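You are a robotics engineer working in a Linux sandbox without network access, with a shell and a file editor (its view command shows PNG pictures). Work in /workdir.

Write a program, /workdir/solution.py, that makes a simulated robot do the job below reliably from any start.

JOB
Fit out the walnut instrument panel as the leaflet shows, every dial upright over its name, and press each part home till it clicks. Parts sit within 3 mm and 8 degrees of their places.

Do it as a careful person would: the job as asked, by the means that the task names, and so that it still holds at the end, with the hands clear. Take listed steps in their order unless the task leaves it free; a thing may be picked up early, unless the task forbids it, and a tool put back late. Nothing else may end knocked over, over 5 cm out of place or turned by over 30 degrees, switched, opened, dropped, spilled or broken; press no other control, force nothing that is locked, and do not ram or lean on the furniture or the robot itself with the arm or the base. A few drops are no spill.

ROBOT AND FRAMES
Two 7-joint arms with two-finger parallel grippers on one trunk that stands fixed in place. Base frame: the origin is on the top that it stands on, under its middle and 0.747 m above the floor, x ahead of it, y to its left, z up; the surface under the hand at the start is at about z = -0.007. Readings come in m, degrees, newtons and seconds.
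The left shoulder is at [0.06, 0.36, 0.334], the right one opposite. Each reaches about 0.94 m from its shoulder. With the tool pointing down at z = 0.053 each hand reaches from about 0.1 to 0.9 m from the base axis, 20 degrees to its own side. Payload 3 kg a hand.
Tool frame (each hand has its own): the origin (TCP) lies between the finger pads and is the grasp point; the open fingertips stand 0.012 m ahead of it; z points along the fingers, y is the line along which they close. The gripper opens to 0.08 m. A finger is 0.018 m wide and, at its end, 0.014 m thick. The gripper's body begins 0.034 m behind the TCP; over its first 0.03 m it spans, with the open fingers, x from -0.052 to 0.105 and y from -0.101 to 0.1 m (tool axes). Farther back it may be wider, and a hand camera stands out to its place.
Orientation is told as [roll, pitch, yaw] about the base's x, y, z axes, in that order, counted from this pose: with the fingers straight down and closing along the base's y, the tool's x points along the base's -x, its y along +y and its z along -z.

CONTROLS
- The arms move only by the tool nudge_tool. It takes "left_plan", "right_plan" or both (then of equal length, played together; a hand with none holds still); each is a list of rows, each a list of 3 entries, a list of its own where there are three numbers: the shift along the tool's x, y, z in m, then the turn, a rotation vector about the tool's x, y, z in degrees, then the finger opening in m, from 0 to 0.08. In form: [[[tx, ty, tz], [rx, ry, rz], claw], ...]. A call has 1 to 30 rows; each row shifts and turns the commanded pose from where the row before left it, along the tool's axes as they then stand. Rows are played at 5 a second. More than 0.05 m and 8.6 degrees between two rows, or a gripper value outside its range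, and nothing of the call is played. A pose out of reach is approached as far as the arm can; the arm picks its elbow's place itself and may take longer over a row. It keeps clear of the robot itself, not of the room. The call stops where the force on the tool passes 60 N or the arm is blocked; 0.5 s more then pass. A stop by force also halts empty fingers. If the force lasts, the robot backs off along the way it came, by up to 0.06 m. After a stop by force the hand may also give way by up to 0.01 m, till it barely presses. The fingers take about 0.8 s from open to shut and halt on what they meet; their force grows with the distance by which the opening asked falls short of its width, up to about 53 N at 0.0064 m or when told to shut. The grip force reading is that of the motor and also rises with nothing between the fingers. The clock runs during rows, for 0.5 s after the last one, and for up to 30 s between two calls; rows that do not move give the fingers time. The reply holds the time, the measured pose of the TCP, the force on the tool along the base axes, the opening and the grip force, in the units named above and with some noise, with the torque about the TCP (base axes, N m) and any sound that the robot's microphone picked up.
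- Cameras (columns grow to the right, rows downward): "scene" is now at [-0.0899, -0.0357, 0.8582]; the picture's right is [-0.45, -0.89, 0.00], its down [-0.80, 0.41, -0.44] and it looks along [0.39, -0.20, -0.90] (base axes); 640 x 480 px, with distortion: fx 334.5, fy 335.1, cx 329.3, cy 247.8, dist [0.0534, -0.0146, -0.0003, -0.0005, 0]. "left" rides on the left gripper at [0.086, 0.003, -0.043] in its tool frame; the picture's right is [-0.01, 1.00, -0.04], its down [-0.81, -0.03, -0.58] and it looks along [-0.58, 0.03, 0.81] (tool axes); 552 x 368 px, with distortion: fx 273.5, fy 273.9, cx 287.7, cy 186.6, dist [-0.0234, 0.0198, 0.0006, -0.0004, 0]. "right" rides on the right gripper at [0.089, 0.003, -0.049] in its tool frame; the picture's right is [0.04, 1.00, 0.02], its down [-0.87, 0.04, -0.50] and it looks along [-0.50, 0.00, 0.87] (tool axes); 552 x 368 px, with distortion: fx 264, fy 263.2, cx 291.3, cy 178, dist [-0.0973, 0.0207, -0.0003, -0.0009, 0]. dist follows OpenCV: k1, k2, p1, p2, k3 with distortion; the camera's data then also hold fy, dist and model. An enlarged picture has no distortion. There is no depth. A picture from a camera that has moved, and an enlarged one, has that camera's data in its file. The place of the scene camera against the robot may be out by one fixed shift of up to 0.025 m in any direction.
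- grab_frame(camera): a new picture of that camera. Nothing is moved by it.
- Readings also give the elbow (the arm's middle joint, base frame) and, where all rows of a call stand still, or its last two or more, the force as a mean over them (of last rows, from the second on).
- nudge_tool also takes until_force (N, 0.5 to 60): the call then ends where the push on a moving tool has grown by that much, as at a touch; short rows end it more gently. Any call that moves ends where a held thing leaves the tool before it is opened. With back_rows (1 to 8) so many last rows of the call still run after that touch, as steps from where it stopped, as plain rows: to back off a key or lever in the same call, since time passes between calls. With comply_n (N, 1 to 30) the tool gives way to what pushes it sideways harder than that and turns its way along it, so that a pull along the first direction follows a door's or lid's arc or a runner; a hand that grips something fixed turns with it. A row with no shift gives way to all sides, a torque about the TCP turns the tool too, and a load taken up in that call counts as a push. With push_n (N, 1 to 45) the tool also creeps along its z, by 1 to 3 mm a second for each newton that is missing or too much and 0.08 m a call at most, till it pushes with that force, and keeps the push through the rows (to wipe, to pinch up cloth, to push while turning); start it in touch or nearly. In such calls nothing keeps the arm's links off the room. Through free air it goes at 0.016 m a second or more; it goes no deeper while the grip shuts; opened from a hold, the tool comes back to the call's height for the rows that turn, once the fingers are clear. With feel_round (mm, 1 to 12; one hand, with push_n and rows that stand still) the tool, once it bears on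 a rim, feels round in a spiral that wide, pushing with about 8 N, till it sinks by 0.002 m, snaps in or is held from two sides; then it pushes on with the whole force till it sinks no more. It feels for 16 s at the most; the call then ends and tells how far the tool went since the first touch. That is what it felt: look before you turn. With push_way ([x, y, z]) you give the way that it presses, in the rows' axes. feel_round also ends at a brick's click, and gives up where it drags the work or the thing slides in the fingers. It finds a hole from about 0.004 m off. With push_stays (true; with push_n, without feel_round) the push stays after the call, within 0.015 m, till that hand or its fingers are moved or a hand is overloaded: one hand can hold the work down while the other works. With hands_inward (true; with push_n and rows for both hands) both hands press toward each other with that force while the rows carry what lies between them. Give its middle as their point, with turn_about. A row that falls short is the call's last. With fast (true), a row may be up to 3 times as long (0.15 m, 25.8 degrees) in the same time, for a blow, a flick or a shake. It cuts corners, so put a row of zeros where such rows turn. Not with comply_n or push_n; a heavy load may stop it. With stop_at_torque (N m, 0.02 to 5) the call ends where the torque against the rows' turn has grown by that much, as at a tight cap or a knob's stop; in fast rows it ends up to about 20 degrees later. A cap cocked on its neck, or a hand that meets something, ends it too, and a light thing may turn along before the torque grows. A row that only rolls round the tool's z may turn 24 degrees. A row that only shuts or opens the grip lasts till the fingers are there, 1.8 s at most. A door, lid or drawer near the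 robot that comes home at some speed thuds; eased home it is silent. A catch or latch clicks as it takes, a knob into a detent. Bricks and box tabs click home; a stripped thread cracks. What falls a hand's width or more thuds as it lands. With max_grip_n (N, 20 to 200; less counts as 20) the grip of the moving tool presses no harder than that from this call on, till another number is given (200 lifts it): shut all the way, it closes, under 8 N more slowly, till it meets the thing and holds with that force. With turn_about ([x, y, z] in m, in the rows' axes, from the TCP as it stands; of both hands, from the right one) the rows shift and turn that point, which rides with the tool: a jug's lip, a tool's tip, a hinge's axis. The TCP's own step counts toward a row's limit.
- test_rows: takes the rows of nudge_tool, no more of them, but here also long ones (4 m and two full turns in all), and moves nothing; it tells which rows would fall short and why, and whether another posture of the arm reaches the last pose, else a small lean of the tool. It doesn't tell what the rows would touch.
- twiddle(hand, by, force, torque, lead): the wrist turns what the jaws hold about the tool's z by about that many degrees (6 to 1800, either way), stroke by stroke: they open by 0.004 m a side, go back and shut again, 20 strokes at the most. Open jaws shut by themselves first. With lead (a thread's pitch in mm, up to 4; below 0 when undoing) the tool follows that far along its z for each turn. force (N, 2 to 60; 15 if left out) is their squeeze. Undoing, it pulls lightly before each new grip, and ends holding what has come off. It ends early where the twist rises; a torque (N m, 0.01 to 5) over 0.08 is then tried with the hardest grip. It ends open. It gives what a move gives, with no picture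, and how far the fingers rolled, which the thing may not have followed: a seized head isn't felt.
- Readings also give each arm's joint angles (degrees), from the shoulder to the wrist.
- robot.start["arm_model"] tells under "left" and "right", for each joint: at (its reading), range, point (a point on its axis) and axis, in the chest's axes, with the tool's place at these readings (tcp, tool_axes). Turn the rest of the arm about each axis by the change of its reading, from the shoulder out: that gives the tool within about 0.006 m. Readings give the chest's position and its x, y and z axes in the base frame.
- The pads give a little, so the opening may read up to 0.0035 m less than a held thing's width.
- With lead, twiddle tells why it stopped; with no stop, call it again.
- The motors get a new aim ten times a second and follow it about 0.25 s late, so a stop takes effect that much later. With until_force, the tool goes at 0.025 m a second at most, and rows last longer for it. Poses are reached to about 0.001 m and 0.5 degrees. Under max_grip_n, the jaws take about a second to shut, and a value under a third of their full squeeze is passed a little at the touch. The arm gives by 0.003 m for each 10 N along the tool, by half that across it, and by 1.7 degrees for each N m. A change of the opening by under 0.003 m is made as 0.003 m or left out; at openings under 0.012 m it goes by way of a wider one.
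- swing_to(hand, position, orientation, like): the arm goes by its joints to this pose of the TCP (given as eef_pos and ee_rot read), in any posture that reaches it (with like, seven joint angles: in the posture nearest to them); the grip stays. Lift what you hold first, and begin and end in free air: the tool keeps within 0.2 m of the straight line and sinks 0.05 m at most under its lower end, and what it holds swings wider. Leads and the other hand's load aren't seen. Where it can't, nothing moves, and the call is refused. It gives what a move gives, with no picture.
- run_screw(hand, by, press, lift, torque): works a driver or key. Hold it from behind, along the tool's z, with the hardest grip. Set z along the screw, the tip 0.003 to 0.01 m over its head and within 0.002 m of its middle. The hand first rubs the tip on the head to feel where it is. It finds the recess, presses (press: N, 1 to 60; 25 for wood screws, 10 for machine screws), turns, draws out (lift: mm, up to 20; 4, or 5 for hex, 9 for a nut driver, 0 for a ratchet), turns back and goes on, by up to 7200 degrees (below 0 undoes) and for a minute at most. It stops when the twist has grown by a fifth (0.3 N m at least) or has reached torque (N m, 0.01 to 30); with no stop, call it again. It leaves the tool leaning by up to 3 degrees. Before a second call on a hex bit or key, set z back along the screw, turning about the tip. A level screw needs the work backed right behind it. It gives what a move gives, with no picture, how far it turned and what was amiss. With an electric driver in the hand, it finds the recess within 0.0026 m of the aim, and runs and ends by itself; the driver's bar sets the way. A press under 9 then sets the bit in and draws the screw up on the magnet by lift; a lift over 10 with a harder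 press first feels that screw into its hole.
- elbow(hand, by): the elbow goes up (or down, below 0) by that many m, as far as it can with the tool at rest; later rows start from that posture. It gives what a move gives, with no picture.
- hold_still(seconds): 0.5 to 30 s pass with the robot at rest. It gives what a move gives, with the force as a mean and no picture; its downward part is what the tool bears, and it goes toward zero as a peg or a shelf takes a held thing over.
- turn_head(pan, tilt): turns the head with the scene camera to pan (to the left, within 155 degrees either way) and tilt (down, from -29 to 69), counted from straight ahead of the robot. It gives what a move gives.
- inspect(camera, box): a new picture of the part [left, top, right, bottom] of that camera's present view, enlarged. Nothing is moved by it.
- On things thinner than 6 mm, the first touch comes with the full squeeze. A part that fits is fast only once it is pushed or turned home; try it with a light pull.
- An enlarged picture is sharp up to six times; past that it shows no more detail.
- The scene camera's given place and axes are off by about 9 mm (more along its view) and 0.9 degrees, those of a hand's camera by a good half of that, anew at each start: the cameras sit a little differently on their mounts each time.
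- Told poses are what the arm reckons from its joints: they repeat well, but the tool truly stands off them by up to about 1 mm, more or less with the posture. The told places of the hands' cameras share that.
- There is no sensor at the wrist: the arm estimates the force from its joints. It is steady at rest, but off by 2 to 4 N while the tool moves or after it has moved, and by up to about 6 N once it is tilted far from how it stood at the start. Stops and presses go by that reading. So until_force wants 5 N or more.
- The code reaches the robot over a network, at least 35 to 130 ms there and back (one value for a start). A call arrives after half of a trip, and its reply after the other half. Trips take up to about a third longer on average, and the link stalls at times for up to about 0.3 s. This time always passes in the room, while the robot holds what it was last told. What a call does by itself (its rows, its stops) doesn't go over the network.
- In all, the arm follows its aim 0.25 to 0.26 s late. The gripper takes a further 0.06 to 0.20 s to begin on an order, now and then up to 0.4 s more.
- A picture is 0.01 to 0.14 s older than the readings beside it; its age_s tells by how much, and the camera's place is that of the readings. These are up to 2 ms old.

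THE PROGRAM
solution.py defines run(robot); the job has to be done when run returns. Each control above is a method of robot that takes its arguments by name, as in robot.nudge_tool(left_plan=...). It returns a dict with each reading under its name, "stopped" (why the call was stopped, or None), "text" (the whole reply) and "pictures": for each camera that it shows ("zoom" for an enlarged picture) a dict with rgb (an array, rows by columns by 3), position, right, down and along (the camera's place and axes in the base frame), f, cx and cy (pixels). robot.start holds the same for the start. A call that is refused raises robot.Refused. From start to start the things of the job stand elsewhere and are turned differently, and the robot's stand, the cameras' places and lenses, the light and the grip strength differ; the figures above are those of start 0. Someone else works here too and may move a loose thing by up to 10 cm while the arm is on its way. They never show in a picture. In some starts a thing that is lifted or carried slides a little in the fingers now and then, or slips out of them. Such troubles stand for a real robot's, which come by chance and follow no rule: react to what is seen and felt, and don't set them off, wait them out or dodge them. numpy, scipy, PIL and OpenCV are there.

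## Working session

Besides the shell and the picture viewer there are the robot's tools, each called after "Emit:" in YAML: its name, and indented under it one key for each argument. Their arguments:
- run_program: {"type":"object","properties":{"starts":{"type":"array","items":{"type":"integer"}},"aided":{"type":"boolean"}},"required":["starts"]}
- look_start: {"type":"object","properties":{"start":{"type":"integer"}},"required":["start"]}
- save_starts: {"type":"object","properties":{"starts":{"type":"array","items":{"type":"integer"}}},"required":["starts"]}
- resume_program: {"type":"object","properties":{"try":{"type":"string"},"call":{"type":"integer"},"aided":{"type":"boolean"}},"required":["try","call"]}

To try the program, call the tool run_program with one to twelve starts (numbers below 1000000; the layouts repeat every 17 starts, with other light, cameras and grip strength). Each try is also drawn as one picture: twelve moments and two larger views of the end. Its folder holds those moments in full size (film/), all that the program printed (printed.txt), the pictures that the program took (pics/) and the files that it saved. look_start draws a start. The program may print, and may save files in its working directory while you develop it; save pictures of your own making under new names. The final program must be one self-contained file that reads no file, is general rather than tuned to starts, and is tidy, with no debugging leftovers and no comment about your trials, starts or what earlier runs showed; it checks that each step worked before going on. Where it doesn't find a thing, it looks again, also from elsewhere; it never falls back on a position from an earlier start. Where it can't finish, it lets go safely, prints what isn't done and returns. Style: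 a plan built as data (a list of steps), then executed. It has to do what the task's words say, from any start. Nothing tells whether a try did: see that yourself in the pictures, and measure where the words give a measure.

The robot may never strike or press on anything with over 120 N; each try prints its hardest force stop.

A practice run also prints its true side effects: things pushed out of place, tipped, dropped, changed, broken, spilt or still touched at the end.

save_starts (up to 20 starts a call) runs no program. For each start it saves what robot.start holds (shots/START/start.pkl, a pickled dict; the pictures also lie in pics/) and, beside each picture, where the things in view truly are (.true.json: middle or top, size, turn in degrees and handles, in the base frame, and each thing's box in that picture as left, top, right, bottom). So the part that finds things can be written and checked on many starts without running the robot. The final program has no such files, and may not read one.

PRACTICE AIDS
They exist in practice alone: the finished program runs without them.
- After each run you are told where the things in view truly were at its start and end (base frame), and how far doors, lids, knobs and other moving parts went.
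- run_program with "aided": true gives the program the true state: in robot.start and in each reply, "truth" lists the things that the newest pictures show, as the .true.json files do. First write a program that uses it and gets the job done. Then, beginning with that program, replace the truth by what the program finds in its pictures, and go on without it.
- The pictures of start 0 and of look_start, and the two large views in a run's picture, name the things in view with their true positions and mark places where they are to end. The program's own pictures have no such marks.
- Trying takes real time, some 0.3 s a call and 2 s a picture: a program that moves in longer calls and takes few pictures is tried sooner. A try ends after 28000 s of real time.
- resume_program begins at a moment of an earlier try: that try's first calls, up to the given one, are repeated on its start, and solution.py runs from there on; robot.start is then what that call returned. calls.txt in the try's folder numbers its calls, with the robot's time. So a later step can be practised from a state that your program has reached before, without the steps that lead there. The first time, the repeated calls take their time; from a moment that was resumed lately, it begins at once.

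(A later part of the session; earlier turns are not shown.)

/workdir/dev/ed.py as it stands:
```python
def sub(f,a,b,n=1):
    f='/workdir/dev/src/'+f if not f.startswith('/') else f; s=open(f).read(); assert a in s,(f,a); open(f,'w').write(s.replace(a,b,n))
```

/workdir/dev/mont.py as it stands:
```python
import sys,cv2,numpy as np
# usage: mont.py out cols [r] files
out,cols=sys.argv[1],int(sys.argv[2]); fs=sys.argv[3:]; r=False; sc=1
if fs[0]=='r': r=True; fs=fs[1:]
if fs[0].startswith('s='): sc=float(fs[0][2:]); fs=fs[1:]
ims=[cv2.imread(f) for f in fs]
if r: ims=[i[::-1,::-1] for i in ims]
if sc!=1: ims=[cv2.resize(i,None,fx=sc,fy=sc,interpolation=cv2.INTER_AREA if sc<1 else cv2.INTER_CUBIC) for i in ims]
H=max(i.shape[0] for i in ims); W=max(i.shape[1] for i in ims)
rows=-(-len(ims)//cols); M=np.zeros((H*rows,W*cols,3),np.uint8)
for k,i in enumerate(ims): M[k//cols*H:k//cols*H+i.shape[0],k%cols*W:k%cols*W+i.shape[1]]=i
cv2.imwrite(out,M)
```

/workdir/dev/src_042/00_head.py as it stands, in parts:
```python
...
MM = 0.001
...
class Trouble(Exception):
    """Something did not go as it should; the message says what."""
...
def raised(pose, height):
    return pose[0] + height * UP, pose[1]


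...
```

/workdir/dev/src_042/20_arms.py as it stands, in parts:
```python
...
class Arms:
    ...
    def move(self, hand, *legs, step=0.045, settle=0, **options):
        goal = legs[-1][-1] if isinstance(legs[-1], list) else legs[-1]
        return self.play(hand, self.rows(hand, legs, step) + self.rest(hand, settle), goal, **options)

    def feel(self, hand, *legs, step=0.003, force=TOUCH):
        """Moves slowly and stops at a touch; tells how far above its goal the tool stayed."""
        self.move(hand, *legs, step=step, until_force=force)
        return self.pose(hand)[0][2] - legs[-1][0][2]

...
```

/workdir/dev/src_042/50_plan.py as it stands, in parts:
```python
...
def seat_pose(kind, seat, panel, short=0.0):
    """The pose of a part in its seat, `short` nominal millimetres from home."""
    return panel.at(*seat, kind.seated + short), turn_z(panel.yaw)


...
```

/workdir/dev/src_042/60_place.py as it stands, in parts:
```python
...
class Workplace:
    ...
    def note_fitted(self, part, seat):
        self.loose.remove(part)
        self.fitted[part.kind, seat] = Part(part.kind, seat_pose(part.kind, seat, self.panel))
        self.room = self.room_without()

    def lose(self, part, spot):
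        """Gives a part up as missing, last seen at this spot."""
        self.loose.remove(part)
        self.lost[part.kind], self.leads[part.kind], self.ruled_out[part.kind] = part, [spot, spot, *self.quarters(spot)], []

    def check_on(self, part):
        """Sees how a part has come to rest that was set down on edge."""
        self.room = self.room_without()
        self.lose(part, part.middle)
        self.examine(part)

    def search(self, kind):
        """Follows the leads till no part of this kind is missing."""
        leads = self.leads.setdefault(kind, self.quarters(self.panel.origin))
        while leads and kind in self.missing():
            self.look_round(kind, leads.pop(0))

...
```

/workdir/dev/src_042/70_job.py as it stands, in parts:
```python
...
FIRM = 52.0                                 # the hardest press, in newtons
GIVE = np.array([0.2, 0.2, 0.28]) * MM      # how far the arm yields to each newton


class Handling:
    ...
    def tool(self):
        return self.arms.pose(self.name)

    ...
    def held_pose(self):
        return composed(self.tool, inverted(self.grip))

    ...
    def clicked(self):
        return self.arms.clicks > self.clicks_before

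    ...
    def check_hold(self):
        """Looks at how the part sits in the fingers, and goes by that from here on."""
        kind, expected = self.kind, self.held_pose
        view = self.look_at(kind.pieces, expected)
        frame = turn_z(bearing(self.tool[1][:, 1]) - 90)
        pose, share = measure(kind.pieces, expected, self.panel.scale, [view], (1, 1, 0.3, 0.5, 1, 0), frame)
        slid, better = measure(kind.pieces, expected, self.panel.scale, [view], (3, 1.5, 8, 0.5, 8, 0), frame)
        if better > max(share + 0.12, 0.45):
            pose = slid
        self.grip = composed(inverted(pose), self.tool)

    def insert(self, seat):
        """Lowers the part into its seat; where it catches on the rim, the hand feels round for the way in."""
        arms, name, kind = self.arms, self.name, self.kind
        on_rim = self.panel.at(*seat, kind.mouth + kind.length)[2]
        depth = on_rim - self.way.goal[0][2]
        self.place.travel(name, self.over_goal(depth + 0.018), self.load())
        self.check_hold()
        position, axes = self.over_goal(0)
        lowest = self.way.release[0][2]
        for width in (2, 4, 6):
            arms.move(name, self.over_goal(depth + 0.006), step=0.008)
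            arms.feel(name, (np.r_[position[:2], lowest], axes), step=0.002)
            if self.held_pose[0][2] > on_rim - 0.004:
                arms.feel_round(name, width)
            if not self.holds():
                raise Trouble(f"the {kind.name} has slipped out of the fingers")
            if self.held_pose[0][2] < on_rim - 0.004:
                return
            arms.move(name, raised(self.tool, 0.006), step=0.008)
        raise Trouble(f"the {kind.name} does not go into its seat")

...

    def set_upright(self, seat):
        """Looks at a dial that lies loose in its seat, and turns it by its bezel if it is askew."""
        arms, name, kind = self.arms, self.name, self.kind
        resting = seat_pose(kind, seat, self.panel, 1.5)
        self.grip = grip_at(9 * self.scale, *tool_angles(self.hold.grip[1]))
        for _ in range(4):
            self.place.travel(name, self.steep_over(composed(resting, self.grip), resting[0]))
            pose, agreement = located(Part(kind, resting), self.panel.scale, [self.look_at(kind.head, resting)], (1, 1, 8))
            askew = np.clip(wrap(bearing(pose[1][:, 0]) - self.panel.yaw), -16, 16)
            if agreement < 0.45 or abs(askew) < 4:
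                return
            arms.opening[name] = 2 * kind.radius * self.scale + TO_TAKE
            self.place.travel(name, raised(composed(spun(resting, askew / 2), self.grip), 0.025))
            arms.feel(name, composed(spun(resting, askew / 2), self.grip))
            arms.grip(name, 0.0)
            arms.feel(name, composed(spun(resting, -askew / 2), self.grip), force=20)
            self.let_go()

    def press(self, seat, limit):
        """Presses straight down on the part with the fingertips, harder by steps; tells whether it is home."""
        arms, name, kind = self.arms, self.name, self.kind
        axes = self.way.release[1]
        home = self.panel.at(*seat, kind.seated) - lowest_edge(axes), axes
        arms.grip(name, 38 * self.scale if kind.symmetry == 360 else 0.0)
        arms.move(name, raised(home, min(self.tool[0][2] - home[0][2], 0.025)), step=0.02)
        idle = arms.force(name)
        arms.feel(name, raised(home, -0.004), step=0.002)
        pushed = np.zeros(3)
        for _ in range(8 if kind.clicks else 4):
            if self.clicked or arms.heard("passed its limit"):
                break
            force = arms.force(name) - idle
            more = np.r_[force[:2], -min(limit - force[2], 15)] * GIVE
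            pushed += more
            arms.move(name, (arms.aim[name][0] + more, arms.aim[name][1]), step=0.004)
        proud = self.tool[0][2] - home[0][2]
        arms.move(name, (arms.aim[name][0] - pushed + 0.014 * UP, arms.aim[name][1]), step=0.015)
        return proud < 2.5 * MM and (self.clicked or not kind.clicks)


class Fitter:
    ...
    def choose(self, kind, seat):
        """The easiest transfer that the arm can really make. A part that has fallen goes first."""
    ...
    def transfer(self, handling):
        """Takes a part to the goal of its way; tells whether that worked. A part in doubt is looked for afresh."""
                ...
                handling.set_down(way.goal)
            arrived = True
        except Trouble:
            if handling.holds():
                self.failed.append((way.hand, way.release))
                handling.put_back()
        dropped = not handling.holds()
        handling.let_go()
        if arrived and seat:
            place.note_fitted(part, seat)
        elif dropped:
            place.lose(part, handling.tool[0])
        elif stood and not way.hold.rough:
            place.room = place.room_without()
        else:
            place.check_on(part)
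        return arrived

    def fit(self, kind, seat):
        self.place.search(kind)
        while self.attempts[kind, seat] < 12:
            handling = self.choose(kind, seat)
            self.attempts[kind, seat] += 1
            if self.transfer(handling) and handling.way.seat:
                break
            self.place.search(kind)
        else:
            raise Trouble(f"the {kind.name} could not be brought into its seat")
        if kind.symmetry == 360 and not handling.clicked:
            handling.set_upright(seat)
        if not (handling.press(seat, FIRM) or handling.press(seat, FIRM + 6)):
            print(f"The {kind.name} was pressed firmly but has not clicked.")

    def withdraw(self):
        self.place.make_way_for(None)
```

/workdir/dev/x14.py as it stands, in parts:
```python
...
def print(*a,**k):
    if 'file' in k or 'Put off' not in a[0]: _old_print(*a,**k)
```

```bash
cd /workdir && cat > /tmp/e.py <<'EOF'
exec(open('dev/ed.py').read())
f='70_job.py'
sub(f,"(3, 1.5, 8, 0.5, 8, 0)","(3, 1.5, 4, 0.5, 8, 0)")
sub(f,"""        depth = on_rim - self.way.goal[0][2]
""","""        depth = on_rim - self.way.goal[0][2]
        entered = on_rim - np.clip(depth - 0.0035, 0.004, 0.006)
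""")
sub(f,"if self.held_pose[0][2] > on_rim - 0.004:","if self.held_pose[0][2] > entered:")
sub(f,"""            if self.held_pose[0][2] < on_rim - 0.004:
                return
""","""            if self.held_pose[0][2] < entered:
                self.part.pose = seat_pose(kind, seat, self.panel, LOOSE)
                return
""")
sub(f,"resting = seat_pose(kind, seat, self.panel, 1.5)","resting = self.part.pose")
sub(f,"def set_upright(self, seat):","def set_upright(self):")
sub(f,"""GIVE = np.array([0.2, 0.2, 0.28]) * MM      # how far the arm yields to each newton
""","""GIVE = np.array([0.2, 0.2, 0.28]) * MM      # how far the arm yields to each newton
LOOSE = 1.5                                 # how far from home a part lies on its catch, in nominal millimetres
""")
sub(f,"""        arms.feel(name, raised(home, -0.004), step=0.002)
        pushed = np.zeros(3)
""","""        proud = arms.feel(name, raised(home, -0.004), step=0.002) - 0.004
        if not -0.002 < proud < 0.005:
            self.part.pose = seat_pose(kind, seat, self.panel, max(proud, 0) / self.scale)
            arms.move(name, raised(home, 0.06), step=0.015)
            raise Trouble(f"the {kind.name} does not lie in its seat")
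        pushed = np.zeros(3)
""")
sub(f,"""        if arrived and seat:
            place.note_fitted(part, seat)
        elif dropped:
            place.lose(part, handling.tool[0])
        elif stood and not way.hold.rough:
""","""        if dropped:
            place.lose(part, handling.tool[0])
        elif (arrived and seat) or (stood and not way.hold.rough):
""")
s=open('dev/src/'+f).read()
a=s.index("    def fit(self, kind, seat):"); b=s.index("    def withdraw(self):")
s=s[:a]+'''    def secure(self, handling):
        """Presses a part home that was let go in its seat; tells whether it lay there. If not, it is looked for afresh."""
        kind, seat = handling.kind, handling.way.seat
        try:
            if kind.symmetry == 360 and not handling.clicked:
                handling.set_upright()
            if not (handling.press(seat, FIRM) or handling.press(seat, FIRM + 6)):
                print(f"Not done: the {kind.name} was pressed firmly in its seat but has not clicked.")
        except Trouble:
            self.place.check_on(handling.part)
            return False
        self.place.note_fitted(handling.part, seat)
        return True

    def fit(self, kind, seat):
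        while self.attempts[kind, seat] < 12:
            self.place.search(kind)
            handling = self.choose(kind, seat)
            self.attempts[kind, seat] += 1
            if self.transfer(handling) and handling.way.seat and self.secure(handling):
                return
        raise Trouble(f"the {kind.name} could not be brought into its seat")

'''+s[b:]
open('dev/src/'+f,'w').write(s)
EOF
python3 /tmp/e.py
ls runs | grep -E "^02[678]"; for d in runs/02[678]*; do echo $d; ls $d; tail -30 $d/printed.txt | cut -c1-220; done | head -150
```

```text
026_start2
027_start2
028_start2
runs/026_start2
calls.txt
film
film.png
log.txt
measures.pkl
pics
printed.txt
side.png
solution.py
runs/027_start2
calls.txt
film
film.png
log.txt
measures.pkl
pics
printed.txt
solution.py
 26.7/11 26.4/12 26.5/11 26.5/13 26.4/12 26.4/8 27.0/9 26.7/6 26.9/6 27.2/5
 27.7/12 27.6/10 27.6/10 27.6/13 27.9/14 27.9/24 27.8/20 27.6/22 27.6/17 27.7/17
 24.8/0 26.0/3 27.3/8 26.9/5 27.5/13 28.5/12 26.4/13 30.5/14 25.0/14 28.6/5
 28.1/10 25.5/5 27.8/7 27.0/11 27.5/7 24.8/3 26.8/6 26.7/8 24.3/2 24.0/-1
Traceback (most recent call last):
  File "solution.py", line 1743, in run
    W.travel(h,A.sighting(h,home[0]-0.012*UP+0.0,0.22,tool_axes(-50,-50)))
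    ~~~~~~~~^^^^^^^^^^^^^^^^^^^^^^^^^^^^^^^^^^^^^^^^^^^^^^^^^^^^^^^^^^^^^^
  File "solution.py", line 1305, in travel
    raise Trouble(f"the {name} hand did not get through: {arms.reading['stopped'] or 'out of reach'}")
<run_path>.Trouble: the left hand did not get through: out of reach
runs/028_start2
calls.txt
film
film.png
log.txt
measures.pkl
pics
printed.txt
side.png
solution.py
 27.8/9 27.8/13 27.8/13 27.8/16
 27.3/10 27.4/12 27.3/13 27.3/12
 27.6/10 27.6/10 27.6/10 27.5/10
 26.9/9 26.9/10 26.8/8 26.8/5
 28.2/9 28.1/12 28.1/14 28.1/16
```

```bash
cd /workdir && for r in 026 027 028; do echo "## $r"; awk '/^def run\(robot\)/{n++} n>=2' runs/${r}_start2/solution.py | head -50 | cut -c1-220; cut -c1-150 runs/${r}_start2/log.txt | head -45; done; ls v | head -80
```

```text
## 026
def run(robot):
    F,W,A=restored(robot,'024_start2'); P=W.panel; h='left'
    home=seat_pose(PULL,CHOKE_SEAT,P); ims=[]
    def side():
        A.opening[h]=OPEN
        W.travel(h,A.sighting(h,home[0]-0.012*UP,0.2,tool_axes(-30,-30)))
        ims.append(A.enlarged(h,round_about(home[0][None]-0.012*UP,0.015)).rgb)
    side()
    g=composed(home,grip_at(13.5*P.scale*MM,0,8))
    A.opening[h]=0.03; W.travel(h,raised(g,0.02)); A.feel(h,g); A.grip(h,0)
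    for k in range(4): A.move(h,raised(A.aim[h],0.0012))
    _say('down, turning')
    A.move(h,raised(g,-0.005),step=0.002)
    for k in range(10): A.move(h,raised(composed(spun(home,6*k+6),grip_at(13.5*P.scale*MM,0,8)),-0.006))
    A.move(h,raised(A.pose(h),0.005)); A.grip(h,0.03); A.move(h,raised(A.pose(h),0.03))
    side()
    cv2.imwrite('side.png',np.hstack(ims)[::-1,::-1,::-1])
   825.7 l n22 [206.3 42.1 198.0] [-30 -30 0] e[0.5 -0.1 -0.6] F[-1 -2 1] w80.1/0   {'stops so far': '1, the hardest at 84 N'}
   830.8 l n21 [254.1 12.4 105.9] [-87 8 0] e[-0.3 0.3 -0.0] F[0 -2 -0] w30.4/0   {'stops so far': '1, the hardest at 84 N'}
   832.5 l n5 [254.3 12.1 86.4] [-87 8 0] e[-0.1 -0.0 0.5] F[-1 -1 -1] w30.4/0 {'until_force': 8.0}  {'stops so far': '1, the hardest at 84 N'}
   833.7 l n1 [254.5 11.9 86.5] [-87 8 0] e[0.1 -0.2 0.3] F[-0 -1 0] w19.0/40   {'stops so far': '1, the hardest at 84 N'}
   834.5 l n1 [254.8 12.0 87.5] [-87 8 0] e[0.4 -0.0 -0.0] F[-1 -1 -0] w19.0/41   {'stops so far': '1, the hardest at 84 N'}
   835.4 l n1 [254.7 12.0 88.4] [-87 8 0] e[0.1 -0.0 -0.3] F[-1 -1 -0] w19.0/41   {'stops so far': '1, the hardest at 84 N'}
   836.2 l n1 [254.8 12.2 89.7] [-87 8 -0] e[0.1 0.2 -0.1] F[-2 -0 -0] w19.0/41   {'stops so far': '1, the hardest at 84 N'}
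   837.0 l n1 [254.7 12.0 90.6] [-87 8 -0] e[-0.0 -0.1 -0.3] F[-2 0 -1] w19.0/41   {'stops so far': '1, the hardest at 84 N'}
down, turning
   838.9 l n6 [254.7 11.8 86.5] [-87 8 -0] e[0.3 -0.3 5.6] F[-2 2 16] w19.0/41   {'stops so far': '1, the hardest at 84 N'}
   839.9 l n2 [254.9 11.3 86.3] [-81 8 0] e[0.5 -0.8 6.4] F[-2 8 40] w19.2/41   {'stops so far': '1, the hardest at 84 N'}
   840.9 l n2 [255.4 10.5 83.0] [-75 8 0] e[1.0 -1.6 3.1] F[-3 9 47] w19.5/41   {'stops so far': '1, the hardest at 84 N'}
   842.0 l n2 [255.7 11.0 78.0] [-69 8 -0] e[1.3 -1.1 -1.9] F[2 4 40] w20.3/41   {'stops so far': '1, the hardest at 84 N'}
   843.0 l n2 [255.8 11.1 78.0] [-63 8 0] e[1.4 -1.0 -1.9] F[5 -2 33] w20.3/41   {'stops so far': '1, the hardest at 84 N'}
   844.0 l n2 [255.7 11.4 77.9] [-57 8 0] e[1.3 -0.7 -2.0] F[5 -3 30] w20.3/41   {'stops so far': '1, the hardest at 84 N'}
   845.1 l n2 [255.6 11.3 78.0] [-52 8 0] e[1.2 -0.8 -1.9] F[9 -4 27] w20.3/41   {'stops so far': '1, the hardest at 84 N'}
   846.1 l n2 [255.8 11.5 78.0] [-45 8 -0] e[1.4 -0.6 -1.9] F[12 -7 22] w20.0/41   {'stops so far': '1, the hardest at 84 N'}
   847.1 l n2 [255.8 11.6 78.0] [-39 8 -0] e[1.4 -0.5 -1.9] F[13 -10 19] w20.0/41   {'stops so far': '1, the hardest at 84 N'}
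   848.2 l n2 [255.9 11.7 78.0] [-33 8 0] e[1.5 -0.4 -1.9] F[18 -10 14] w20.0/41   {'stops so far': '1, the hardest at 84 N'}
   849.2 l n2 [255.6 12.0 78.0] [-27 8 0] e[1.2 -0.1 -1.9] F[20 -13 8] w20.0/42   {'stops so far': '1, the hardest at 84 N'}
   850.0 l n1 [255.5 12.0 78.0] [-27 8 0] e[-0.1 0.0 -5.0] F[19 -15 -4] w20.0/41   {'stops so far': '1, the hardest at 84 N'}
   851.5 l n1 [255.6 12.0 78.0] [-27 8 0] e[0.1 0.0 0.0] F[-1 -1 -2] w30.2/0   {'stops so far': '1, the hardest at 84 N'}
   852.5 l n2 [248.1 17.5 105.0] [-27 9 1] e[-7.5 5.5 -3.0] F[-1 -2 -2] w30.2/0   {'stops so far': '1, the hardest at 84 N'}
   856.6 l n17 [206.5 42.2 199.4] [-30 -30 -0] e[0.7 -0.0 0.8] F[-2 -1 1] w79.8/0   {'stops so far': '1, the hardest at 84 N'}
## 027
def run(robot):
    F,W,A=restored(robot,'024_start2'); P=W.panel; h='left'
    home=seat_pose(PULL,CHOKE_SEAT,P); ims=[]
    def G(a,z): return raised(composed(spun(home,a),grip_at(12*P.scale*MM,0,0)),z)
    A.opening[h]=0.03; W.travel(h,G(-40,0.02))
    for r in range(4):
        A.move(h,G(-40,0.001)); A.grip(h,0); o=''
        for a in range(-40,51,10):
            A.move(h,G(a,0.005)); s=A.heard('snap')
            A.move(h,G(a,-0.002),step=0.002); o+=' %.1f/%d%s'%(P.local(A.pose(h)[0])[2],A.force(h)[2],'S' if s or A.heard('snap') else '')
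            A.move(h,G(a,0.005))
        print(o); A.move(h,G(50,0.001)); A.grip(h,0.03)
    A.move(h,G(50,0.03))
    A.opening[h]=OPEN
    W.travel(h,A.sighting(h,home[0]-0.012*UP+0.0,0.22,tool_axes(-50,-50)))
    ims.append(A.enlarged(h,round_about(home[0][None]-0.012*UP,0.015)).rgb); ims.append(A.picture(h).rgb)
    cv2.imwrite('side.png',np.hstack([i[:368] for i in ims])[::-1,::-1,::-1])
   825.6 l n24 [255.1 12.8 105.8] [-127 0 -0] e[0.7 0.7 -0.4] F[-2 -2 0] w29.9/0   {'stops so far': '1, the hardest at 84 N'}
   826.5 l n1 [254.4 11.6 87.4] [-127 0 -0] e[-0.0 -0.5 0.2] F[-0 -1 -1] w29.9/0   {'stops so far': '1, the hardest at 84 N'}
   827.5 l n1 [254.5 11.7 87.2] [-127 0 -0] e[0.1 -0.2 -0.1] F[-0 -1 -1] w19.0/41   {'stops so far': '1, the hardest at 84 N'}
   828.4 l n1 [254.2 12.1 91.5] [-127 -0 0] e[-0.2 -0.0 0.3] F[1 -3 -1] w19.0/41   {'stops so far': '1, the hardest at 84 N'}
   830.0 l n5 [254.7 11.5 87.1] [-127 0 -0] e[0.3 -0.6 2.9] F[-2 0 12] w19.0/41   {'stops so far': '1, the hardest at 84 N'}
   830.8 l n1 [254.7 11.8 89.1] [-127 -0 0] e[0.3 -0.3 -2.1] F[0 -3 -2] w19.0/41   {'stops so far': '1, the hardest at 84 N'}
   832.1 l n3 [254.5 12.1 90.6] [-117 -0 0] e[0.1 -0.0 -0.6] F[-0 -5 -2] w19.0/41   {'stops so far': '1, the hardest at 84 N'}
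   833.7 l n5 [254.6 12.0 86.9] [-117 -0 0] e[0.2 -0.1 2.7] F[-4 -1 13] w19.0/42   {'stops so far': '1, the hardest at 84 N'}
   834.5 l n1 [254.5 11.9 89.2] [-117 -0 0] e[0.1 -0.2 -2.0] F[-1 -5 -0] w19.0/41   {'stops so far': '1, the hardest at 84 N'}
   835.8 l n3 [254.8 11.8 90.8] [-108 0 0] e[0.4 -0.3 -0.4] F[-1 -5 -1] w19.0/41   {'stops so far': '1, the hardest at 84 N'}
   837.4 l n5 [254.8 11.7 87.0] [-107 -0 0] e[0.4 -0.4 2.8] F[-4 -1 12] w19.0/41   {'stops so far': '1, the hardest at 84 N'}
   838.2 l n1 [254.6 11.7 89.3] [-107 0 0] e[0.2 -0.4 -1.9] F[0 -7 -2] w19.0/41   {'stops so far': '1, the hardest at 84 N'}
   839.4 l n3 [254.8 11.8 90.9] [-98 0 0] e[0.4 -0.3 -0.3] F[2 -7 -4] w19.0/41   {'stops so far': '1, the hardest at 84 N'}
   841.1 l n5 [254.7 11.6 87.0] [-97 0 0] e[0.3 -0.5 2.8] F[0 -2 14] w19.0/41   {'stops so far': '1, the hardest at 84 N'}
   841.9 l n1 [254.9 11.6 88.6] [-97 0 0] e[0.5 -0.5 -2.6] F[4 -5 -2] w19.0/42   {'stops so far': '1, the hardest at 84 N'}
   843.1 l n3 [254.9 11.8 90.6] [-87 0 0] e[0.5 -0.3 -0.6] F[4 -7 -3] w19.0/42   {'stops so far': '1, the hardest at 84 N'}
   844.8 l n5 [254.9 11.6 86.9] [-87 0 0] e[0.5 -0.5 2.7] F[4 -5 13] w19.0/40   {'stops so far': '1, the hardest at 84 N'}
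   845.6 l n1 [254.9 11.8 88.6] [-87 -0 0] e[0.5 -0.3 -2.6] F[8 -10 -5] w19.0/42   {'stops so far': '1, the hardest at 84 N'}
   846.8 l n3 [255.0 11.7 90.7] [-77 -0 -0] e[0.6 -0.4 -0.5] F[8 -8 -2] w19.0/41   {'stops so far': '1, the hardest at 84 N'}
   848.5 l n5 [254.8 11.7 86.9] [-77 0 0] e[0.4 -0.4 2.7] F[7 -5 9] w19.0/41   {'stops so far': '1, the hardest at 84 N'}
   849.3 l n1 [255.1 11.8 89.0] [-77 -0 0] e[0.7 -0.3 -2.2] F[11 -11 -4] w19.0/41   {'stops so far': '1, the hardest at 84 N'}
   850.5 l n3 [254.8 12.2 91.0] [-67 0 0] e[0.4 0.1 -0.2] F[9 -8 -2] w19.0/41   {'stops so far': '1, the hardest at 84 N'}
   852.2 l n5 [254.7 12.0 87.4] [-67 0 0] e[0.3 -0.1 3.2] F[6 -7 9] w19.0/41   {'stops so far': '1, the hardest at 84 N'}
   853.0 l n1 [254.7 12.0 87.4] [-67 0 0] e[0.3 -0.1 -3.8] F[10 -12 -4] w19.0/41   {'stops so far': '1, the hardest at 84 N'}
   854.2 l n3 [254.9 12.5 90.9] [-58 -0 -0] e[0.5 0.4 -0.3] F[12 -13 -7] w19.0/42   {'stops so far': '1, the hardest at 84 N'}
   855.9 l n5 [255.0 12.4 87.1] [-57 -0 -0] e[0.6 0.3 2.9] F[12 -8 7] w19.0/41   {'stops so far': '1, the hardest at 84 N'}
   856.7 l n1 [255.0 12.2 88.4] [-57 -0 -0] e[0.6 0.1 -2.8] F[15 -15 -10] w19.0/41   {'stops so far': '1, the hardest at 84 N'}
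   857.9 l n3 [254.6 12.1 90.8] [-48 0 -0] e[0.2 -0.0 -0.4] F[13 -9 -8] w19.0/41   {'stops so far': '1, the hardest at 84 N'}
   859.6 l n5 [254.7 12.2 87.3] [-48 0 -0] e[0.3 0.1 3.1] F[12 -8 6] w19.0/41   {'stops so far': '1, the hardest at 84 N'}
   860.4 l n1 [254.7 12.3 87.6] [-47 -0 -0] e[0.3 0.2 -3.6] F[15 -12 -6] w19.0/41   {'stops so far': '1, the hardest at 84 N'}
   861.6 l n3 [254.5 12.2 90.6] [-38 0 0] e[0.1 0.1 -0.6] F[18 -11 -10] w19.0/41   {'stops so far': '1, the hardest at 84 N'}
   863.3 l n5 [254.8 12.0 87.6] [-37 0 0] e[0.4 -0.1 3.4] F[14 -6 6] w19.0/41   {'stops so far': '1, the hardest at 84 N'}
   864.1 l n1 [254.8 12.1 87.7] [-37 0 0] e[0.4 -0.0 -3.5] F[18 -12 -7] w19.0/41   {'stops so far': '1, the hardest at 84 N'}
   864.9 l n1 [254.8 12.1 87.7] [-37 0 0] e[0.4 -0.0 0.5] F[18 -12 -7] w19.0/42   {'stops so far': '1, the hardest at 84 N'}
   866.4 l n1 [254.9 12.1 87.5] [-37 0 -0] e[0.3 -0.0 0.1] F[-1 -0 -0] w30.2/0   {'stops so far': '1, the hardest at 84 N'}
   869.7 l n13 [249.4 13.9 87.4] [-128 -0 -0] e[-5.0 1.8 0.2] F[-1 -2 0] w30.4/0   {'stops so far': '1, the hardest at 84 N'}
   870.7 l n1 [253.1 11.4 88.5] [-128 -0 0] e[3.7 -2.5 1.1] F[14 -9 0] w19.2/41   {'stops so far': '1, the hardest at 84 N'}
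   871.6 l n1 [253.1 11.6 91.5] [-127 0 0] e[-1.3 -0.5 0.3] F[9 -12 -4] w19.2/41   {'stops so far': '1, the hardest at 84 N'}
   873.2 l n5 [253.2 11.5 88.1] [-127 0 0] e[-1.2 -0.6 3.9] F[8 -9 12] w19.2/42   {'stops so far': '1, the hardest at 84 N'}
   874.1 l n1 [253.4 11.5 88.1] [-128 -0 -0] e[-1.0 -0.6 -3.1] F[3 -13 1] w19.2/41   {'stops so far': '1, the hardest at 84 N'}
   875.3 l n3 [253.8 11.7 90.4] [-117 0 0] e[-0.6 -0.4 -0.8] F[4 -16 -5] w19.0/41   {'stops so far': '1, the hardest at 84 N'}
   876.9 l n5 [254.1 11.8 88.0] [-117 -0 -0] e[-0.3 -0.3 3.8] F[1 -13 10] w19.0/41   {'stops so far': '1, the hardest at 84 N'}
   877.8 l n1 [253.9 11.7 88.0] [-117 0 0] e[-0.5 -0.4 -3.2] F[1 -18 -2] w19.0/41   {'stops so far': '1, the hardest at 84 N'}
   879.1 l n3 [254.4 11.6 89.1] [-108 0 -0] e[-0.0 -0.5 -2.1] F[2 -21 -9] w19.2/41   {'stops so far': '1, the hardest at 84 N'}
   880.5 l n4 [254.5 11.9 88.0] [-107 -0 0] e[0.1 -0.2 3.8] F[-2 -15 10] w19.2/41   {'stops so far': '1, the hardest at 84 N'}
## 028
def run(robot):
    F,W,A=restored(robot,'024_start2'); P=W.panel; h='left'
    home=seat_pose(PULL,CHOKE_SEAT,P); ims=[]
    def G(a,z): return raised(composed(spun(home,a),grip_at(10*P.scale*MM,0,0)),z)
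    A.opening[h]=0.03; W.travel(h,G(50,0.02))
    for r in range(5):
        A.move(h,G(50,0.0),settle=3); A.move(h,G(50,0.0)); A.grip(h,0); o=''
        for a in range(40,9,-10):
            A.move(h,G(a+10,0.003),G(a,0.003),G(a,-0.004),step=0.002); o+=' %.1f/%d%s'%(P.local(A.pose(h)[0])[2],A.force(h)[2],'S' if A.heard('snap') else '')
            A.move(h,raised(A.aim[h],0.004))
        print(o); A.grip(h,0.03)
    A.move(h,G(10,0.03))
    A.opening[h]=OPEN
    W.travel(h,A.sighting(h,home[0]-0.012*UP+0.0,0.17,tool_axes(90,-45)))
    ims.append(A.enlarged(h,round_about(home[0][None]-0.012*UP,0.015)).rgb); ims.append(A.picture(h).rgb)
    cv2.imwrite('side.png',np.hstack([i[:368] for i in ims])[::-1,::-1,::-1])
   825.6 l n24 [254.8 12.6 108.0] [-37 -0 0] e[0.4 0.5 -0.0] F[-2 -2 0] w29.9/0   {'stops so far': '1, the hardest at 84 N'}
   827.0 l n4 [254.9 12.4 88.3] [-37 -0 0] e[0.5 0.3 0.3] F[0 -1 0] w29.9/0   {'stops so far': '1, the hardest at 84 N'}
   827.8 l n1 [254.7 12.3 88.3] [-37 0 -0] e[0.3 0.2 0.3] F[1 -2 0] w29.9/0   {'stops so far': '1, the hardest at 84 N'}
   828.9 l n1 [254.7 12.3 88.2] [-37 0 -0] e[0.1 0.1 0.0] F[1 -2 0] w19.0/41   {'stops so far': '1, the hardest at 84 N'}
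   831.7 l n11 [254.8 11.9 88.2] [-48 0 0] e[0.4 -0.2 4.2] F[-2 2 10] w19.0/41   {'stops so far': '1, the hardest at 84 N'}
   832.5 l n1 [254.8 11.9 88.2] [-48 -0 0] e[0.0 0.0 -4.0] F[-1 0 2] w19.0/41   {'stops so far': '1, the hardest at 84 N'}
   835.4 l n11 [254.6 12.1 88.2] [-57 -0 0] e[0.2 -0.0 4.2] F[-0 5 14] w19.0/41   {'stops so far': '1, the hardest at 84 N'}
   836.2 l n1 [254.5 12.2 88.2] [-57 -0 0] e[-0.1 0.1 -4.0] F[2 1 2] w19.0/41   {'stops so far': '1, the hardest at 84 N'}
   839.0 l n11 [254.7 12.2 88.2] [-67 -0 0] e[0.3 0.1 4.2] F[1 4 13] w19.0/41   {'stops so far': '1, the hardest at 84 N'}
   839.8 l n1 [254.6 12.2 88.2] [-67 -0 0] e[-0.1 0.0 -4.0] F[3 0 2] w19.0/41   {'stops so far': '1, the hardest at 84 N'}
   842.6 l n11 [254.7 12.1 88.2] [-78 0 -0] e[0.3 -0.0 4.2] F[-1 7 17] w19.0/41   {'stops so far': '1, the hardest at 84 N'}
   843.5 l n1 [254.7 12.1 88.2] [-78 0 -0] e[0.0 0.0 -4.0] F[1 4 5] w19.0/41   {'stops so far': '1, the hardest at 84 N'}
   844.9 l n1 [254.7 12.2 88.1] [-78 0 -0] e[0.0 0.1 -0.1] F[-1 0 -0] w30.2/0   {'stops so far': '1, the hardest at 84 N'}
   847.5 l n10 [254.0 12.2 86.1] [-37 0 -0] e[-0.4 0.1 -1.9] F[-0 0 -1] w30.2/0   {'stops so far': '1, the hardest at 84 N'}
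   848.3 l n1 [253.4 12.1 88.0] [-37 -0 0] e[-1.0 -0.0 -0.0] F[0 0 -2] w30.2/0   {'stops so far': '1, the hardest at 84 N'}
   849.4 l n1 [253.8 12.5 88.0] [-37 -0 0] e[-0.1 0.4 -0.0] F[2 1 -2] w19.2/41   {'stops so far': '1, the hardest at 84 N'}
   852.2 l n11 [254.7 12.6 87.7] [-47 0 -0] e[0.3 0.5 3.7] F[-4 6 10] w19.2/41   {'stops so far': '1, the hardest at 84 N'}
   853.1 l n1 [254.7 12.6 87.8] [-47 -0 -0] e[0.0 0.0 -3.9] F[-2 2 -0] w19.2/41   {'stops so far': '1, the hardest at 84 N'}
   855.9 l n11 [254.6 12.7 87.8] [-57 0 0] e[0.2 0.6 3.8] F[-3 8 13] w19.2/41   {'stops so far': '1, the hardest at 84 N'}
   856.7 l n1 [254.6 12.6 87.8] [-57 0 0] e[0.0 -0.1 -4.0] F[-2 5 4] w19.2/41   {'stops so far': '1, the hardest at 84 N'}
   859.5 l n11 [254.6 12.6 87.7] [-67 0 0] e[0.2 0.5 3.7] F[-2 10 14] w19.2/41   {'stops so far': '1, the hardest at 84 N'}
   860.3 l n1 [254.6 12.7 87.7] [-67 0 0] e[0.0 0.1 -4.0] F[0 4 4] w19.2/41   {'stops so far': '1, the hardest at 84 N'}
   863.2 l n11 [254.9 12.8 87.7] [-77 -0 -0] e[0.5 0.7 3.7] F[-1 11 13] w19.2/41   {'stops so far': '1, the hardest at 84 N'}
   864.0 l n1 [254.9 12.8 87.7] [-77 -0 -0] e[0.0 0.0 -4.0] F[2 7 2] w19.2/41   {'stops so far': '1, the hardest at 84 N'}
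   865.4 l n1 [254.9 12.8 87.7] [-77 -0 -0] e[0.0 0.0 0.0] F[-0 -0 -0] w30.2/0   {'stops so far': '1, the hardest at 84 N'}
   868.1 l n10 [252.8 9.7 88.2] [-38 -0 -0] e[-1.6 -2.4 0.2] F[-0 -1 0] w30.2/0   {'stops so far': '1, the hardest at 84 N'}
   868.9 l n1 [254.1 11.1 88.0] [-38 -0 -0] e[-0.3 -1.0 -0.0] F[-1 -2 -0] w30.2/0   {'stops so far': '1, the hardest at 84 N'}
   869.9 l n1 [254.9 11.9 88.1] [-37 -0 0] e[0.6 0.3 0.1] F[-0 1 -0] w19.2/41   {'stops so far': '1, the hardest at 84 N'}
   872.8 l n11 [254.7 11.9 88.0] [-47 -0 -0] e[0.3 -0.2 4.0] F[0 4 10] w19.0/41   {'stops so far': '1, the hardest at 84 N'}
   873.6 l n1 [254.7 11.9 88.0] [-47 -0 -0] e[0.0 0.0 -4.0] F[2 1 2] w19.0/41   {'stops so far': '1, the hardest at 84 N'}
   876.4 l n11 [254.6 11.9 88.0] [-57 0 -0] e[0.2 -0.2 4.0] F[0 3 10] w19.0/40   {'stops so far': '1, the hardest at 84 N'}
   877.3 l n1 [254.6 11.8 88.0] [-57 0 -0] e[0.0 -0.1 -4.0] F[2 0 2] w19.0/41   {'stops so far': '1, the hardest at 84 N'}
   880.1 l n11 [254.5 11.9 88.0] [-68 -0 0] e[0.1 -0.2 4.0] F[2 1 10] w19.0/41   {'stops so far': '1, the hardest at 84 N'}
   880.9 l n1 [254.5 12.2 88.0] [-68 -0 0] e[0.0 0.3 -4.0] F[3 -0 2] w19.0/41   {'stops so far': '1, the hardest at 84 N'}
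   883.8 l n11 [254.7 12.0 87.9] [-77 -0 -0] e[0.3 -0.1 3.9] F[2 1 10] w19.2/42   {'stops so far': '1, the hardest at 84 N'}
   884.6 l n1 [254.6 12.2 87.9] [-77 -0 -0] e[-0.1 0.2 -4.0] F[3 -1 2] w19.2/41   {'stops so far': '1, the hardest at 84 N'}
   886.0 l n1 [254.6 12.2 87.8] [-77 -0 -0] e[0.0 0.0 -0.1] F[-1 -1 -0] w30.2/0   {'stops so far': '1, the hardest at 84 N'}
   888.5 l n9 [253.4 12.3 87.1] [-38 0 -0] e[-1.0 0.2 -0.9] F[-0 -0 -2] w30.2/0   {'stops so far': '1, the hardest at 84 N'}
   889.3 l n1 [254.1 11.7 87.7] [-38 0 -0] e[-0.3 -0.4 -0.3] F[0 -0 -2] w30.2/0   {'stops so far': '1, the hardest at 84 N'}
   890.4 l n1 [254.3 12.4 87.4] [-38 0 0] e[0.0 0.5 -0.5] F[1 2 -1] w19.0/41   {'stops so far': '1, the hardest at 84 N'}
   893.2 l n11 [254.3 12.4 87.3] [-47 0 -0] e[-0.1 0.3 3.3] F[-1 1 9] w19.0/41   {'stops so far': '1, the hardest at 84 N'}
   894.0 l n1 [254.3 12.5 88.0] [-47 0 0] e[0.0 0.1 -3.3] F[-0 -2 -0] w19.0/41   {'stops so far': '1, the hardest at 84 N'}
   896.9 l n11 [254.6 12.3 87.3] [-57 0 -0] e[0.2 0.2 3.3] F[-4 5 10] w19.0/41   {'stops so far': '1, the hardest at 84 N'}
   897.7 l n1 [254.7 12.2 87.3] [-57 0 -0] e[0.1 -0.1 -4.0] F[-3 3 2] w19.0/41   {'stops so far': '1, the hardest at 84 N'}
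   900.5 l n11 [254.4 12.4 87.2] [-67 -0 0] e[-0.0 0.3 3.2] F[-0 8 9] w19.0/42   {'stops so far': '1, the hardest at 84 N'}
a.png
a038.png
a039.png
b.png
cal0.pkl
cal1.pkl
cal10.pkl
cal11.pkl
cal12.pkl
cal13.pkl
cal14.pkl
cal15.pkl
cal16.pkl
cal2.pkl
cal3.pkl
cal4.pkl
cal5.pkl
cal6.pkl
cal7.pkl
cal8.pkl
cal9.pkl
exam.pkl
fallenposes.pkl
holds_r.pkl
o1.txt
o2.txt
parts0.pkl
parts1.pkl
parts10.pkl
parts11.pkl
parts12.pkl
parts13.pkl
parts14.pkl
parts15.pkl
parts16.pkl
parts2.pkl
parts3.pkl
parts4.pkl
parts5.pkl
parts6.pkl
parts7.pkl
parts8.pkl
parts9.pkl
pts0.pkl
pts1.pkl
pts10.pkl
pts11.pkl
pts12.pkl
pts13.pkl
pts14.pkl
pts15.pkl
pts16.pkl
pts2.pkl
pts3.pkl
pts4.pkl
pts5.pkl
pts6.pkl
pts7.pkl
pts8.pkl
pts9.pkl
sc0.png
sc1.png
sc2.png
```

View /workdir/runs/028_start2/side.png

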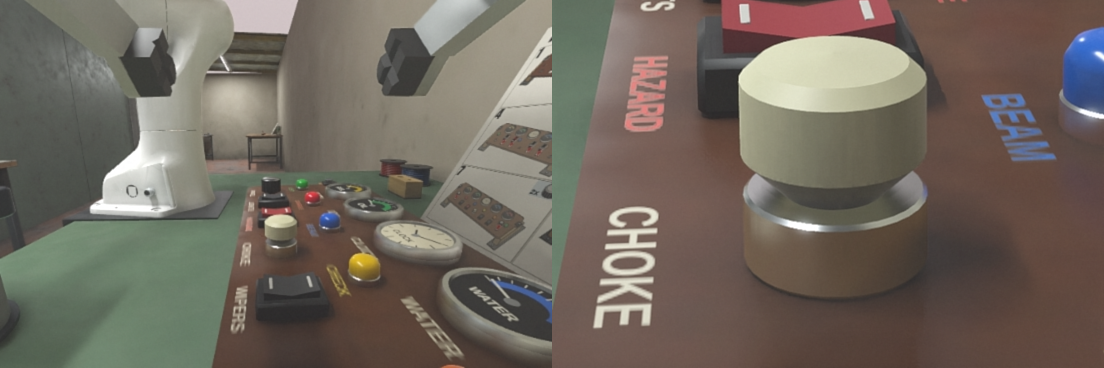

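```bash
cd /workdir && ls v | tail -n +81 | tr '\n' ' '; ls runs | head -30 | tr '\n' ' '; for d in runs/00[1-8]*; do echo $d $(ls $d/pics | wc -l) $(ls $d/pics | grep -c zoom); done; grep -n "snap" -B6 -A3 runs/017*/printed.txt | cut -c1-200 | tail -40
```

```text
002_start2 003_start2 004_start2 007_start0 007_start11 007_start16 007_start7 008_start0 009_start2 010_start2 011_start0 011_start9 012_start1 012_start2 012_start3 012_start4 012_start5 012_start6 012_start7 012_start8 013_start10 013_start11 013_start12 013_start13 013_start14 013_start15 013_start16 014_start2 015_start2 016_start2 runs/002_start2 6 0
runs/003_start2 42 28
runs/004_start2 42 24
runs/007_start0 22 0
runs/007_start11 22 0
runs/007_start16 22 0
runs/007_start7 22 0
runs/008_start0 8 0
19-open t 115.1 p [ 0.4  0.7 13.5] F [1.1 0.6 1.3] w 0.0338 0.2  {}
20-at t 129.4 p [-0.4 -0.6  0.1] F [-0.7 -1.7  1.3] w 0.0398 0.1  {}
21-shut t 130.6 p [-0.3 -0.7  0.2] F [-0.6 -1.7  1.7] w 0.0203 41.2  {}
22-lift t 132.4 p [-1.1 -0.7 79.9] F [1.6 0.8 1.5] w 0.0203 40.7  {}
23-over t 149.3 p [-0.5  0.6 49.2] F [ 0.4 -0.7  1.3] w 0.0203 41.3  {}
24-down t 151.5 p [-0.3  0.7 34.6] F [ 1.  -1.7  1.1] w 0.0203 40.7 stopped in row 7 (right hand): the force on the tool changed by as muc {}
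25:34.6/4 34.6/11 34.6/14 34.5/20 34.5/23 34.5/31 34.1/32 22.1/1 21.3/0 19.7/0 18.2/0 18.0/3 17.9/10 17.9/14 17.8/20 17.1/22snap 17.1/28 17.1/33 17.0/38 17.0/41 16.6/47
26-end t 169.2 p [-0.7  0.4 16.6] F [ -8.9 -13.3  46.6] w 0.0203 41.1  {}
27-eased t 170.2 p [-0.7  0.4 16.6] F [-1.4 -0.9  2.9] w 0.0203 41.0  {}
28-open t 171.5 p [-0.2  0.5 15.4] F [ 0.5 -0.8  1.4] w 0.0403 0.2  {}
--
38-open t 232.7 p [ 0.4 -1.4 11.7] F [-1.1 -1.4  2. ] w 0.0403 0.0  {}
39-at t 247.7 p [-0.6  0.3  0.1] F [-1.9 -1.3  0.9] w 0.0403 0.1  {}
40-shut t 248.9 p [-0.6  0.3  0.2] F [-1.9 -1.2  1. ] w 0.019 40.6  {}
41-lift t 250.7 p [-0.3  0.  79.9] F [-1.2  0.4 -1.4] w 0.019 41.4  {}
42-over t 270.9 p [-0.  -0.8 72.1] F [-0.7 -3.  -1.3] w 0.019 41.1  {}
43-down t 273.2 p [ 0.4 -0.8 53.5] F [-0.6 -2.8  0.8] w 0.019 40.5 stopped in row 8 (left hand): the force on the tool changed by as much {}
44:52.3/1 50.7/0 48.5/-0 47.3/-1 45.6/-1 44.5/-0 42.6/-0 41.6/0 40.1/1 38.2/1 37.0/0 35.5/1 33.6/1 32.4/1 30.8/1 29.8/0 28.1/2 26.3/0 25.4/0 25.3/6 25.2/9 25.2/12 25.2/18 25.1/21 25.1/27 25.0/30 23.3/
45-end t 299.0 p [ 0.7 -1.4 22.5] F [-6.4 15.7 48.6] w 0.019 41.2  {}
46-eased t 300.0 p [ 0.6 -1.5 22.5] F [-0.6  3.8 11.9] w 0.019 41.3  {}
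47-open t 301.4 p [ 0.6 -1.6 22.5] F [-0.9 -1.8 -0.3] w 0.04 0.1  {}
```

```bash
cd /workdir && sed -n 29,46p runs/017*/printed.txt | cut -c1-420; ls runs/003_start2/pics runs/004_start2/pics | grep png | tr '\n' ' '; python3 dev/mont.py v/a.png 4 s=0.5 $(ls runs/004_start2/pics/*zoom.png)
```

```text
ferrule refined [-3.  -3.9 -0. ] 0.6666666666666666
at t 187.1 p [0.5 0.1 0.2] F [-1.5 -2.1  0.1] w 0.0398 0.1  {}
shut t 188.4 p [ 0.7 -0.4  0.3] F [-0.9 -1.7 -0.6] w 0.0195 41.3  {}
lift t 190.1 p [-0.2  0.8 79.9] F [-1.6 -1.3 -0.2] w 0.0195 41.1  {}
over t 210.6 p [-1.4  1.2 44.3] F [-1.5 -1.1  0.3] w 0.0195 41.5  {}
down t 212.6 p [ 0.1 -0.3 26.4] F [ 2.2 -2.3  0.9] w 0.0195 40.8  {}
24.9/2 22.9/0 21.3/1 20.0/1 18.5/2 16.9/1 15.8/1 14.0/1 13.9/5 13.9/8 13.9/13 13.8/20 13.7/32 13.3/35 12.9/33 12.6/29 11.7/30 11.6/35 11.5/38 11.5/44 11.5/46
end t 229.9 p [ 0.6 -1.4 11.5] F [-3.9  8.8 46.3] w 0.0192 41.5  {}
eased t 231.0 p [ 0.5 -1.4 11.7] F [ 0.5 -0.4 15.6] w 0.0192 40.8  {}
open t 232.7 p [ 0.4 -1.4 11.7] F [-1.1 -1.4  2. ] w 0.0403 0.0  {}
at t 247.7 p [-0.6  0.3  0.1] F [-1.9 -1.3  0.9] w 0.0403 0.1  {}
shut t 248.9 p [-0.6  0.3  0.2] F [-1.9 -1.2  1. ] w 0.019 40.6  {}
lift t 250.7 p [-0.3  0.  79.9] F [-1.2  0.4 -1.4] w 0.019 41.4  {}
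over t 270.9 p [-0.  -0.8 72.1] F [-0.7 -3.  -1.3] w 0.019 41.1  {}
down t 273.2 p [ 0.4 -0.8 53.5] F [-0.6 -2.8  0.8] w 0.019 40.5 stopped in row 8 (left hand): the force on the tool changed by as much {}
52.3/1 50.7/0 48.5/-0 47.3/-1 45.6/-1 44.5/-0 42.6/-0 41.6/0 40.1/1 38.2/1 37.0/0 35.5/1 33.6/1 32.4/1 30.8/1 29.8/0 28.1/2 26.3/0 25.4/0 25.3/6 25.2/9 25.2/12 25.2/18 25.1/21 25.1/27 25.0/30 23.3/32snap 23.1/35 22.9/39 22.5/42 22.5/49
end t 299.0 p [ 0.7 -1.4 22.5] F [-6.4 15.7 48.6] w 0.019 41.2  {}
eased t 300.0 p [ 0.6 -1.5 22.5] F [-0.6  3.8 11.9] w 0.019 41.3  {}
000_left.png 000_right.png 000_scene.png 003_right.png 004_zoom.png 005_zoom.png 006_zoom.png 007_zoom.png 008_zoom.png 009_zoom.png 010_zoom.png 011_zoom.png 012_zoom.png 013_zoom.png 016_right.png 017_zoom.png 018_zoom.png 019_zoom.png 020_zoom.png 021_left.png 023_right.png 000_left.png 000_right.png 000_scene.png 002_right.png 003_zoom.png 004_zoom.png 007_right.png 008_zoom.png 009_zoom.png 010_zoom.png 011_zoom.png 014_right.png 015_zoom.png 018_right.png 019_zoom.png 021_left.png 022_zoom.png 023_zoom.png 025_left.png 026_zoom.png 027_zoom.png 
```

View /workdir/v/a.png

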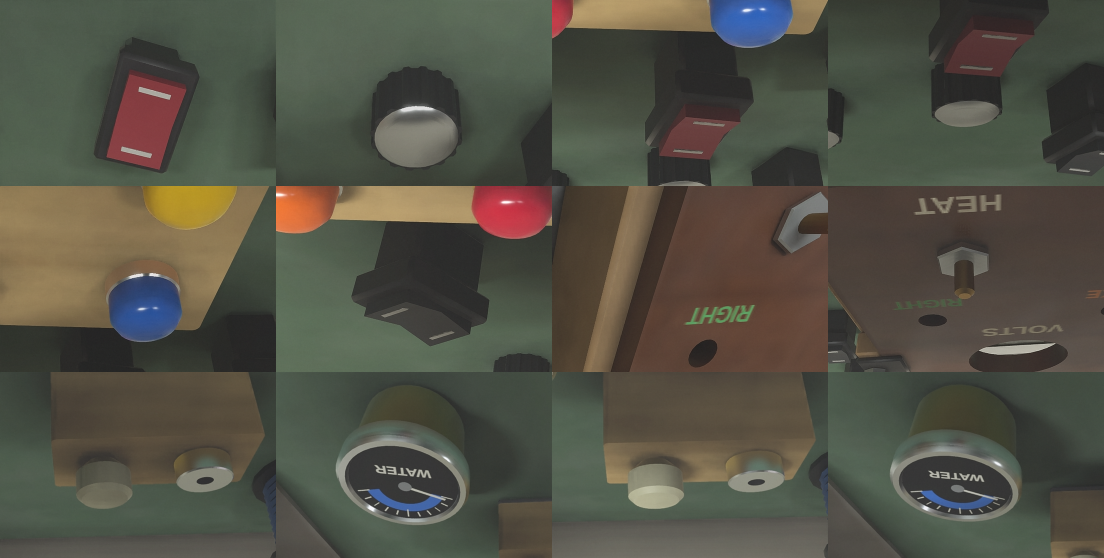

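```bash
cd /workdir && python3 dev/mont.py v/a.png 3 r s=0.75 $(ls runs/003_start2/pics/0{04,05,06,07,08,09,10,11,12}_zoom.png)
```

```text
(no output)
```

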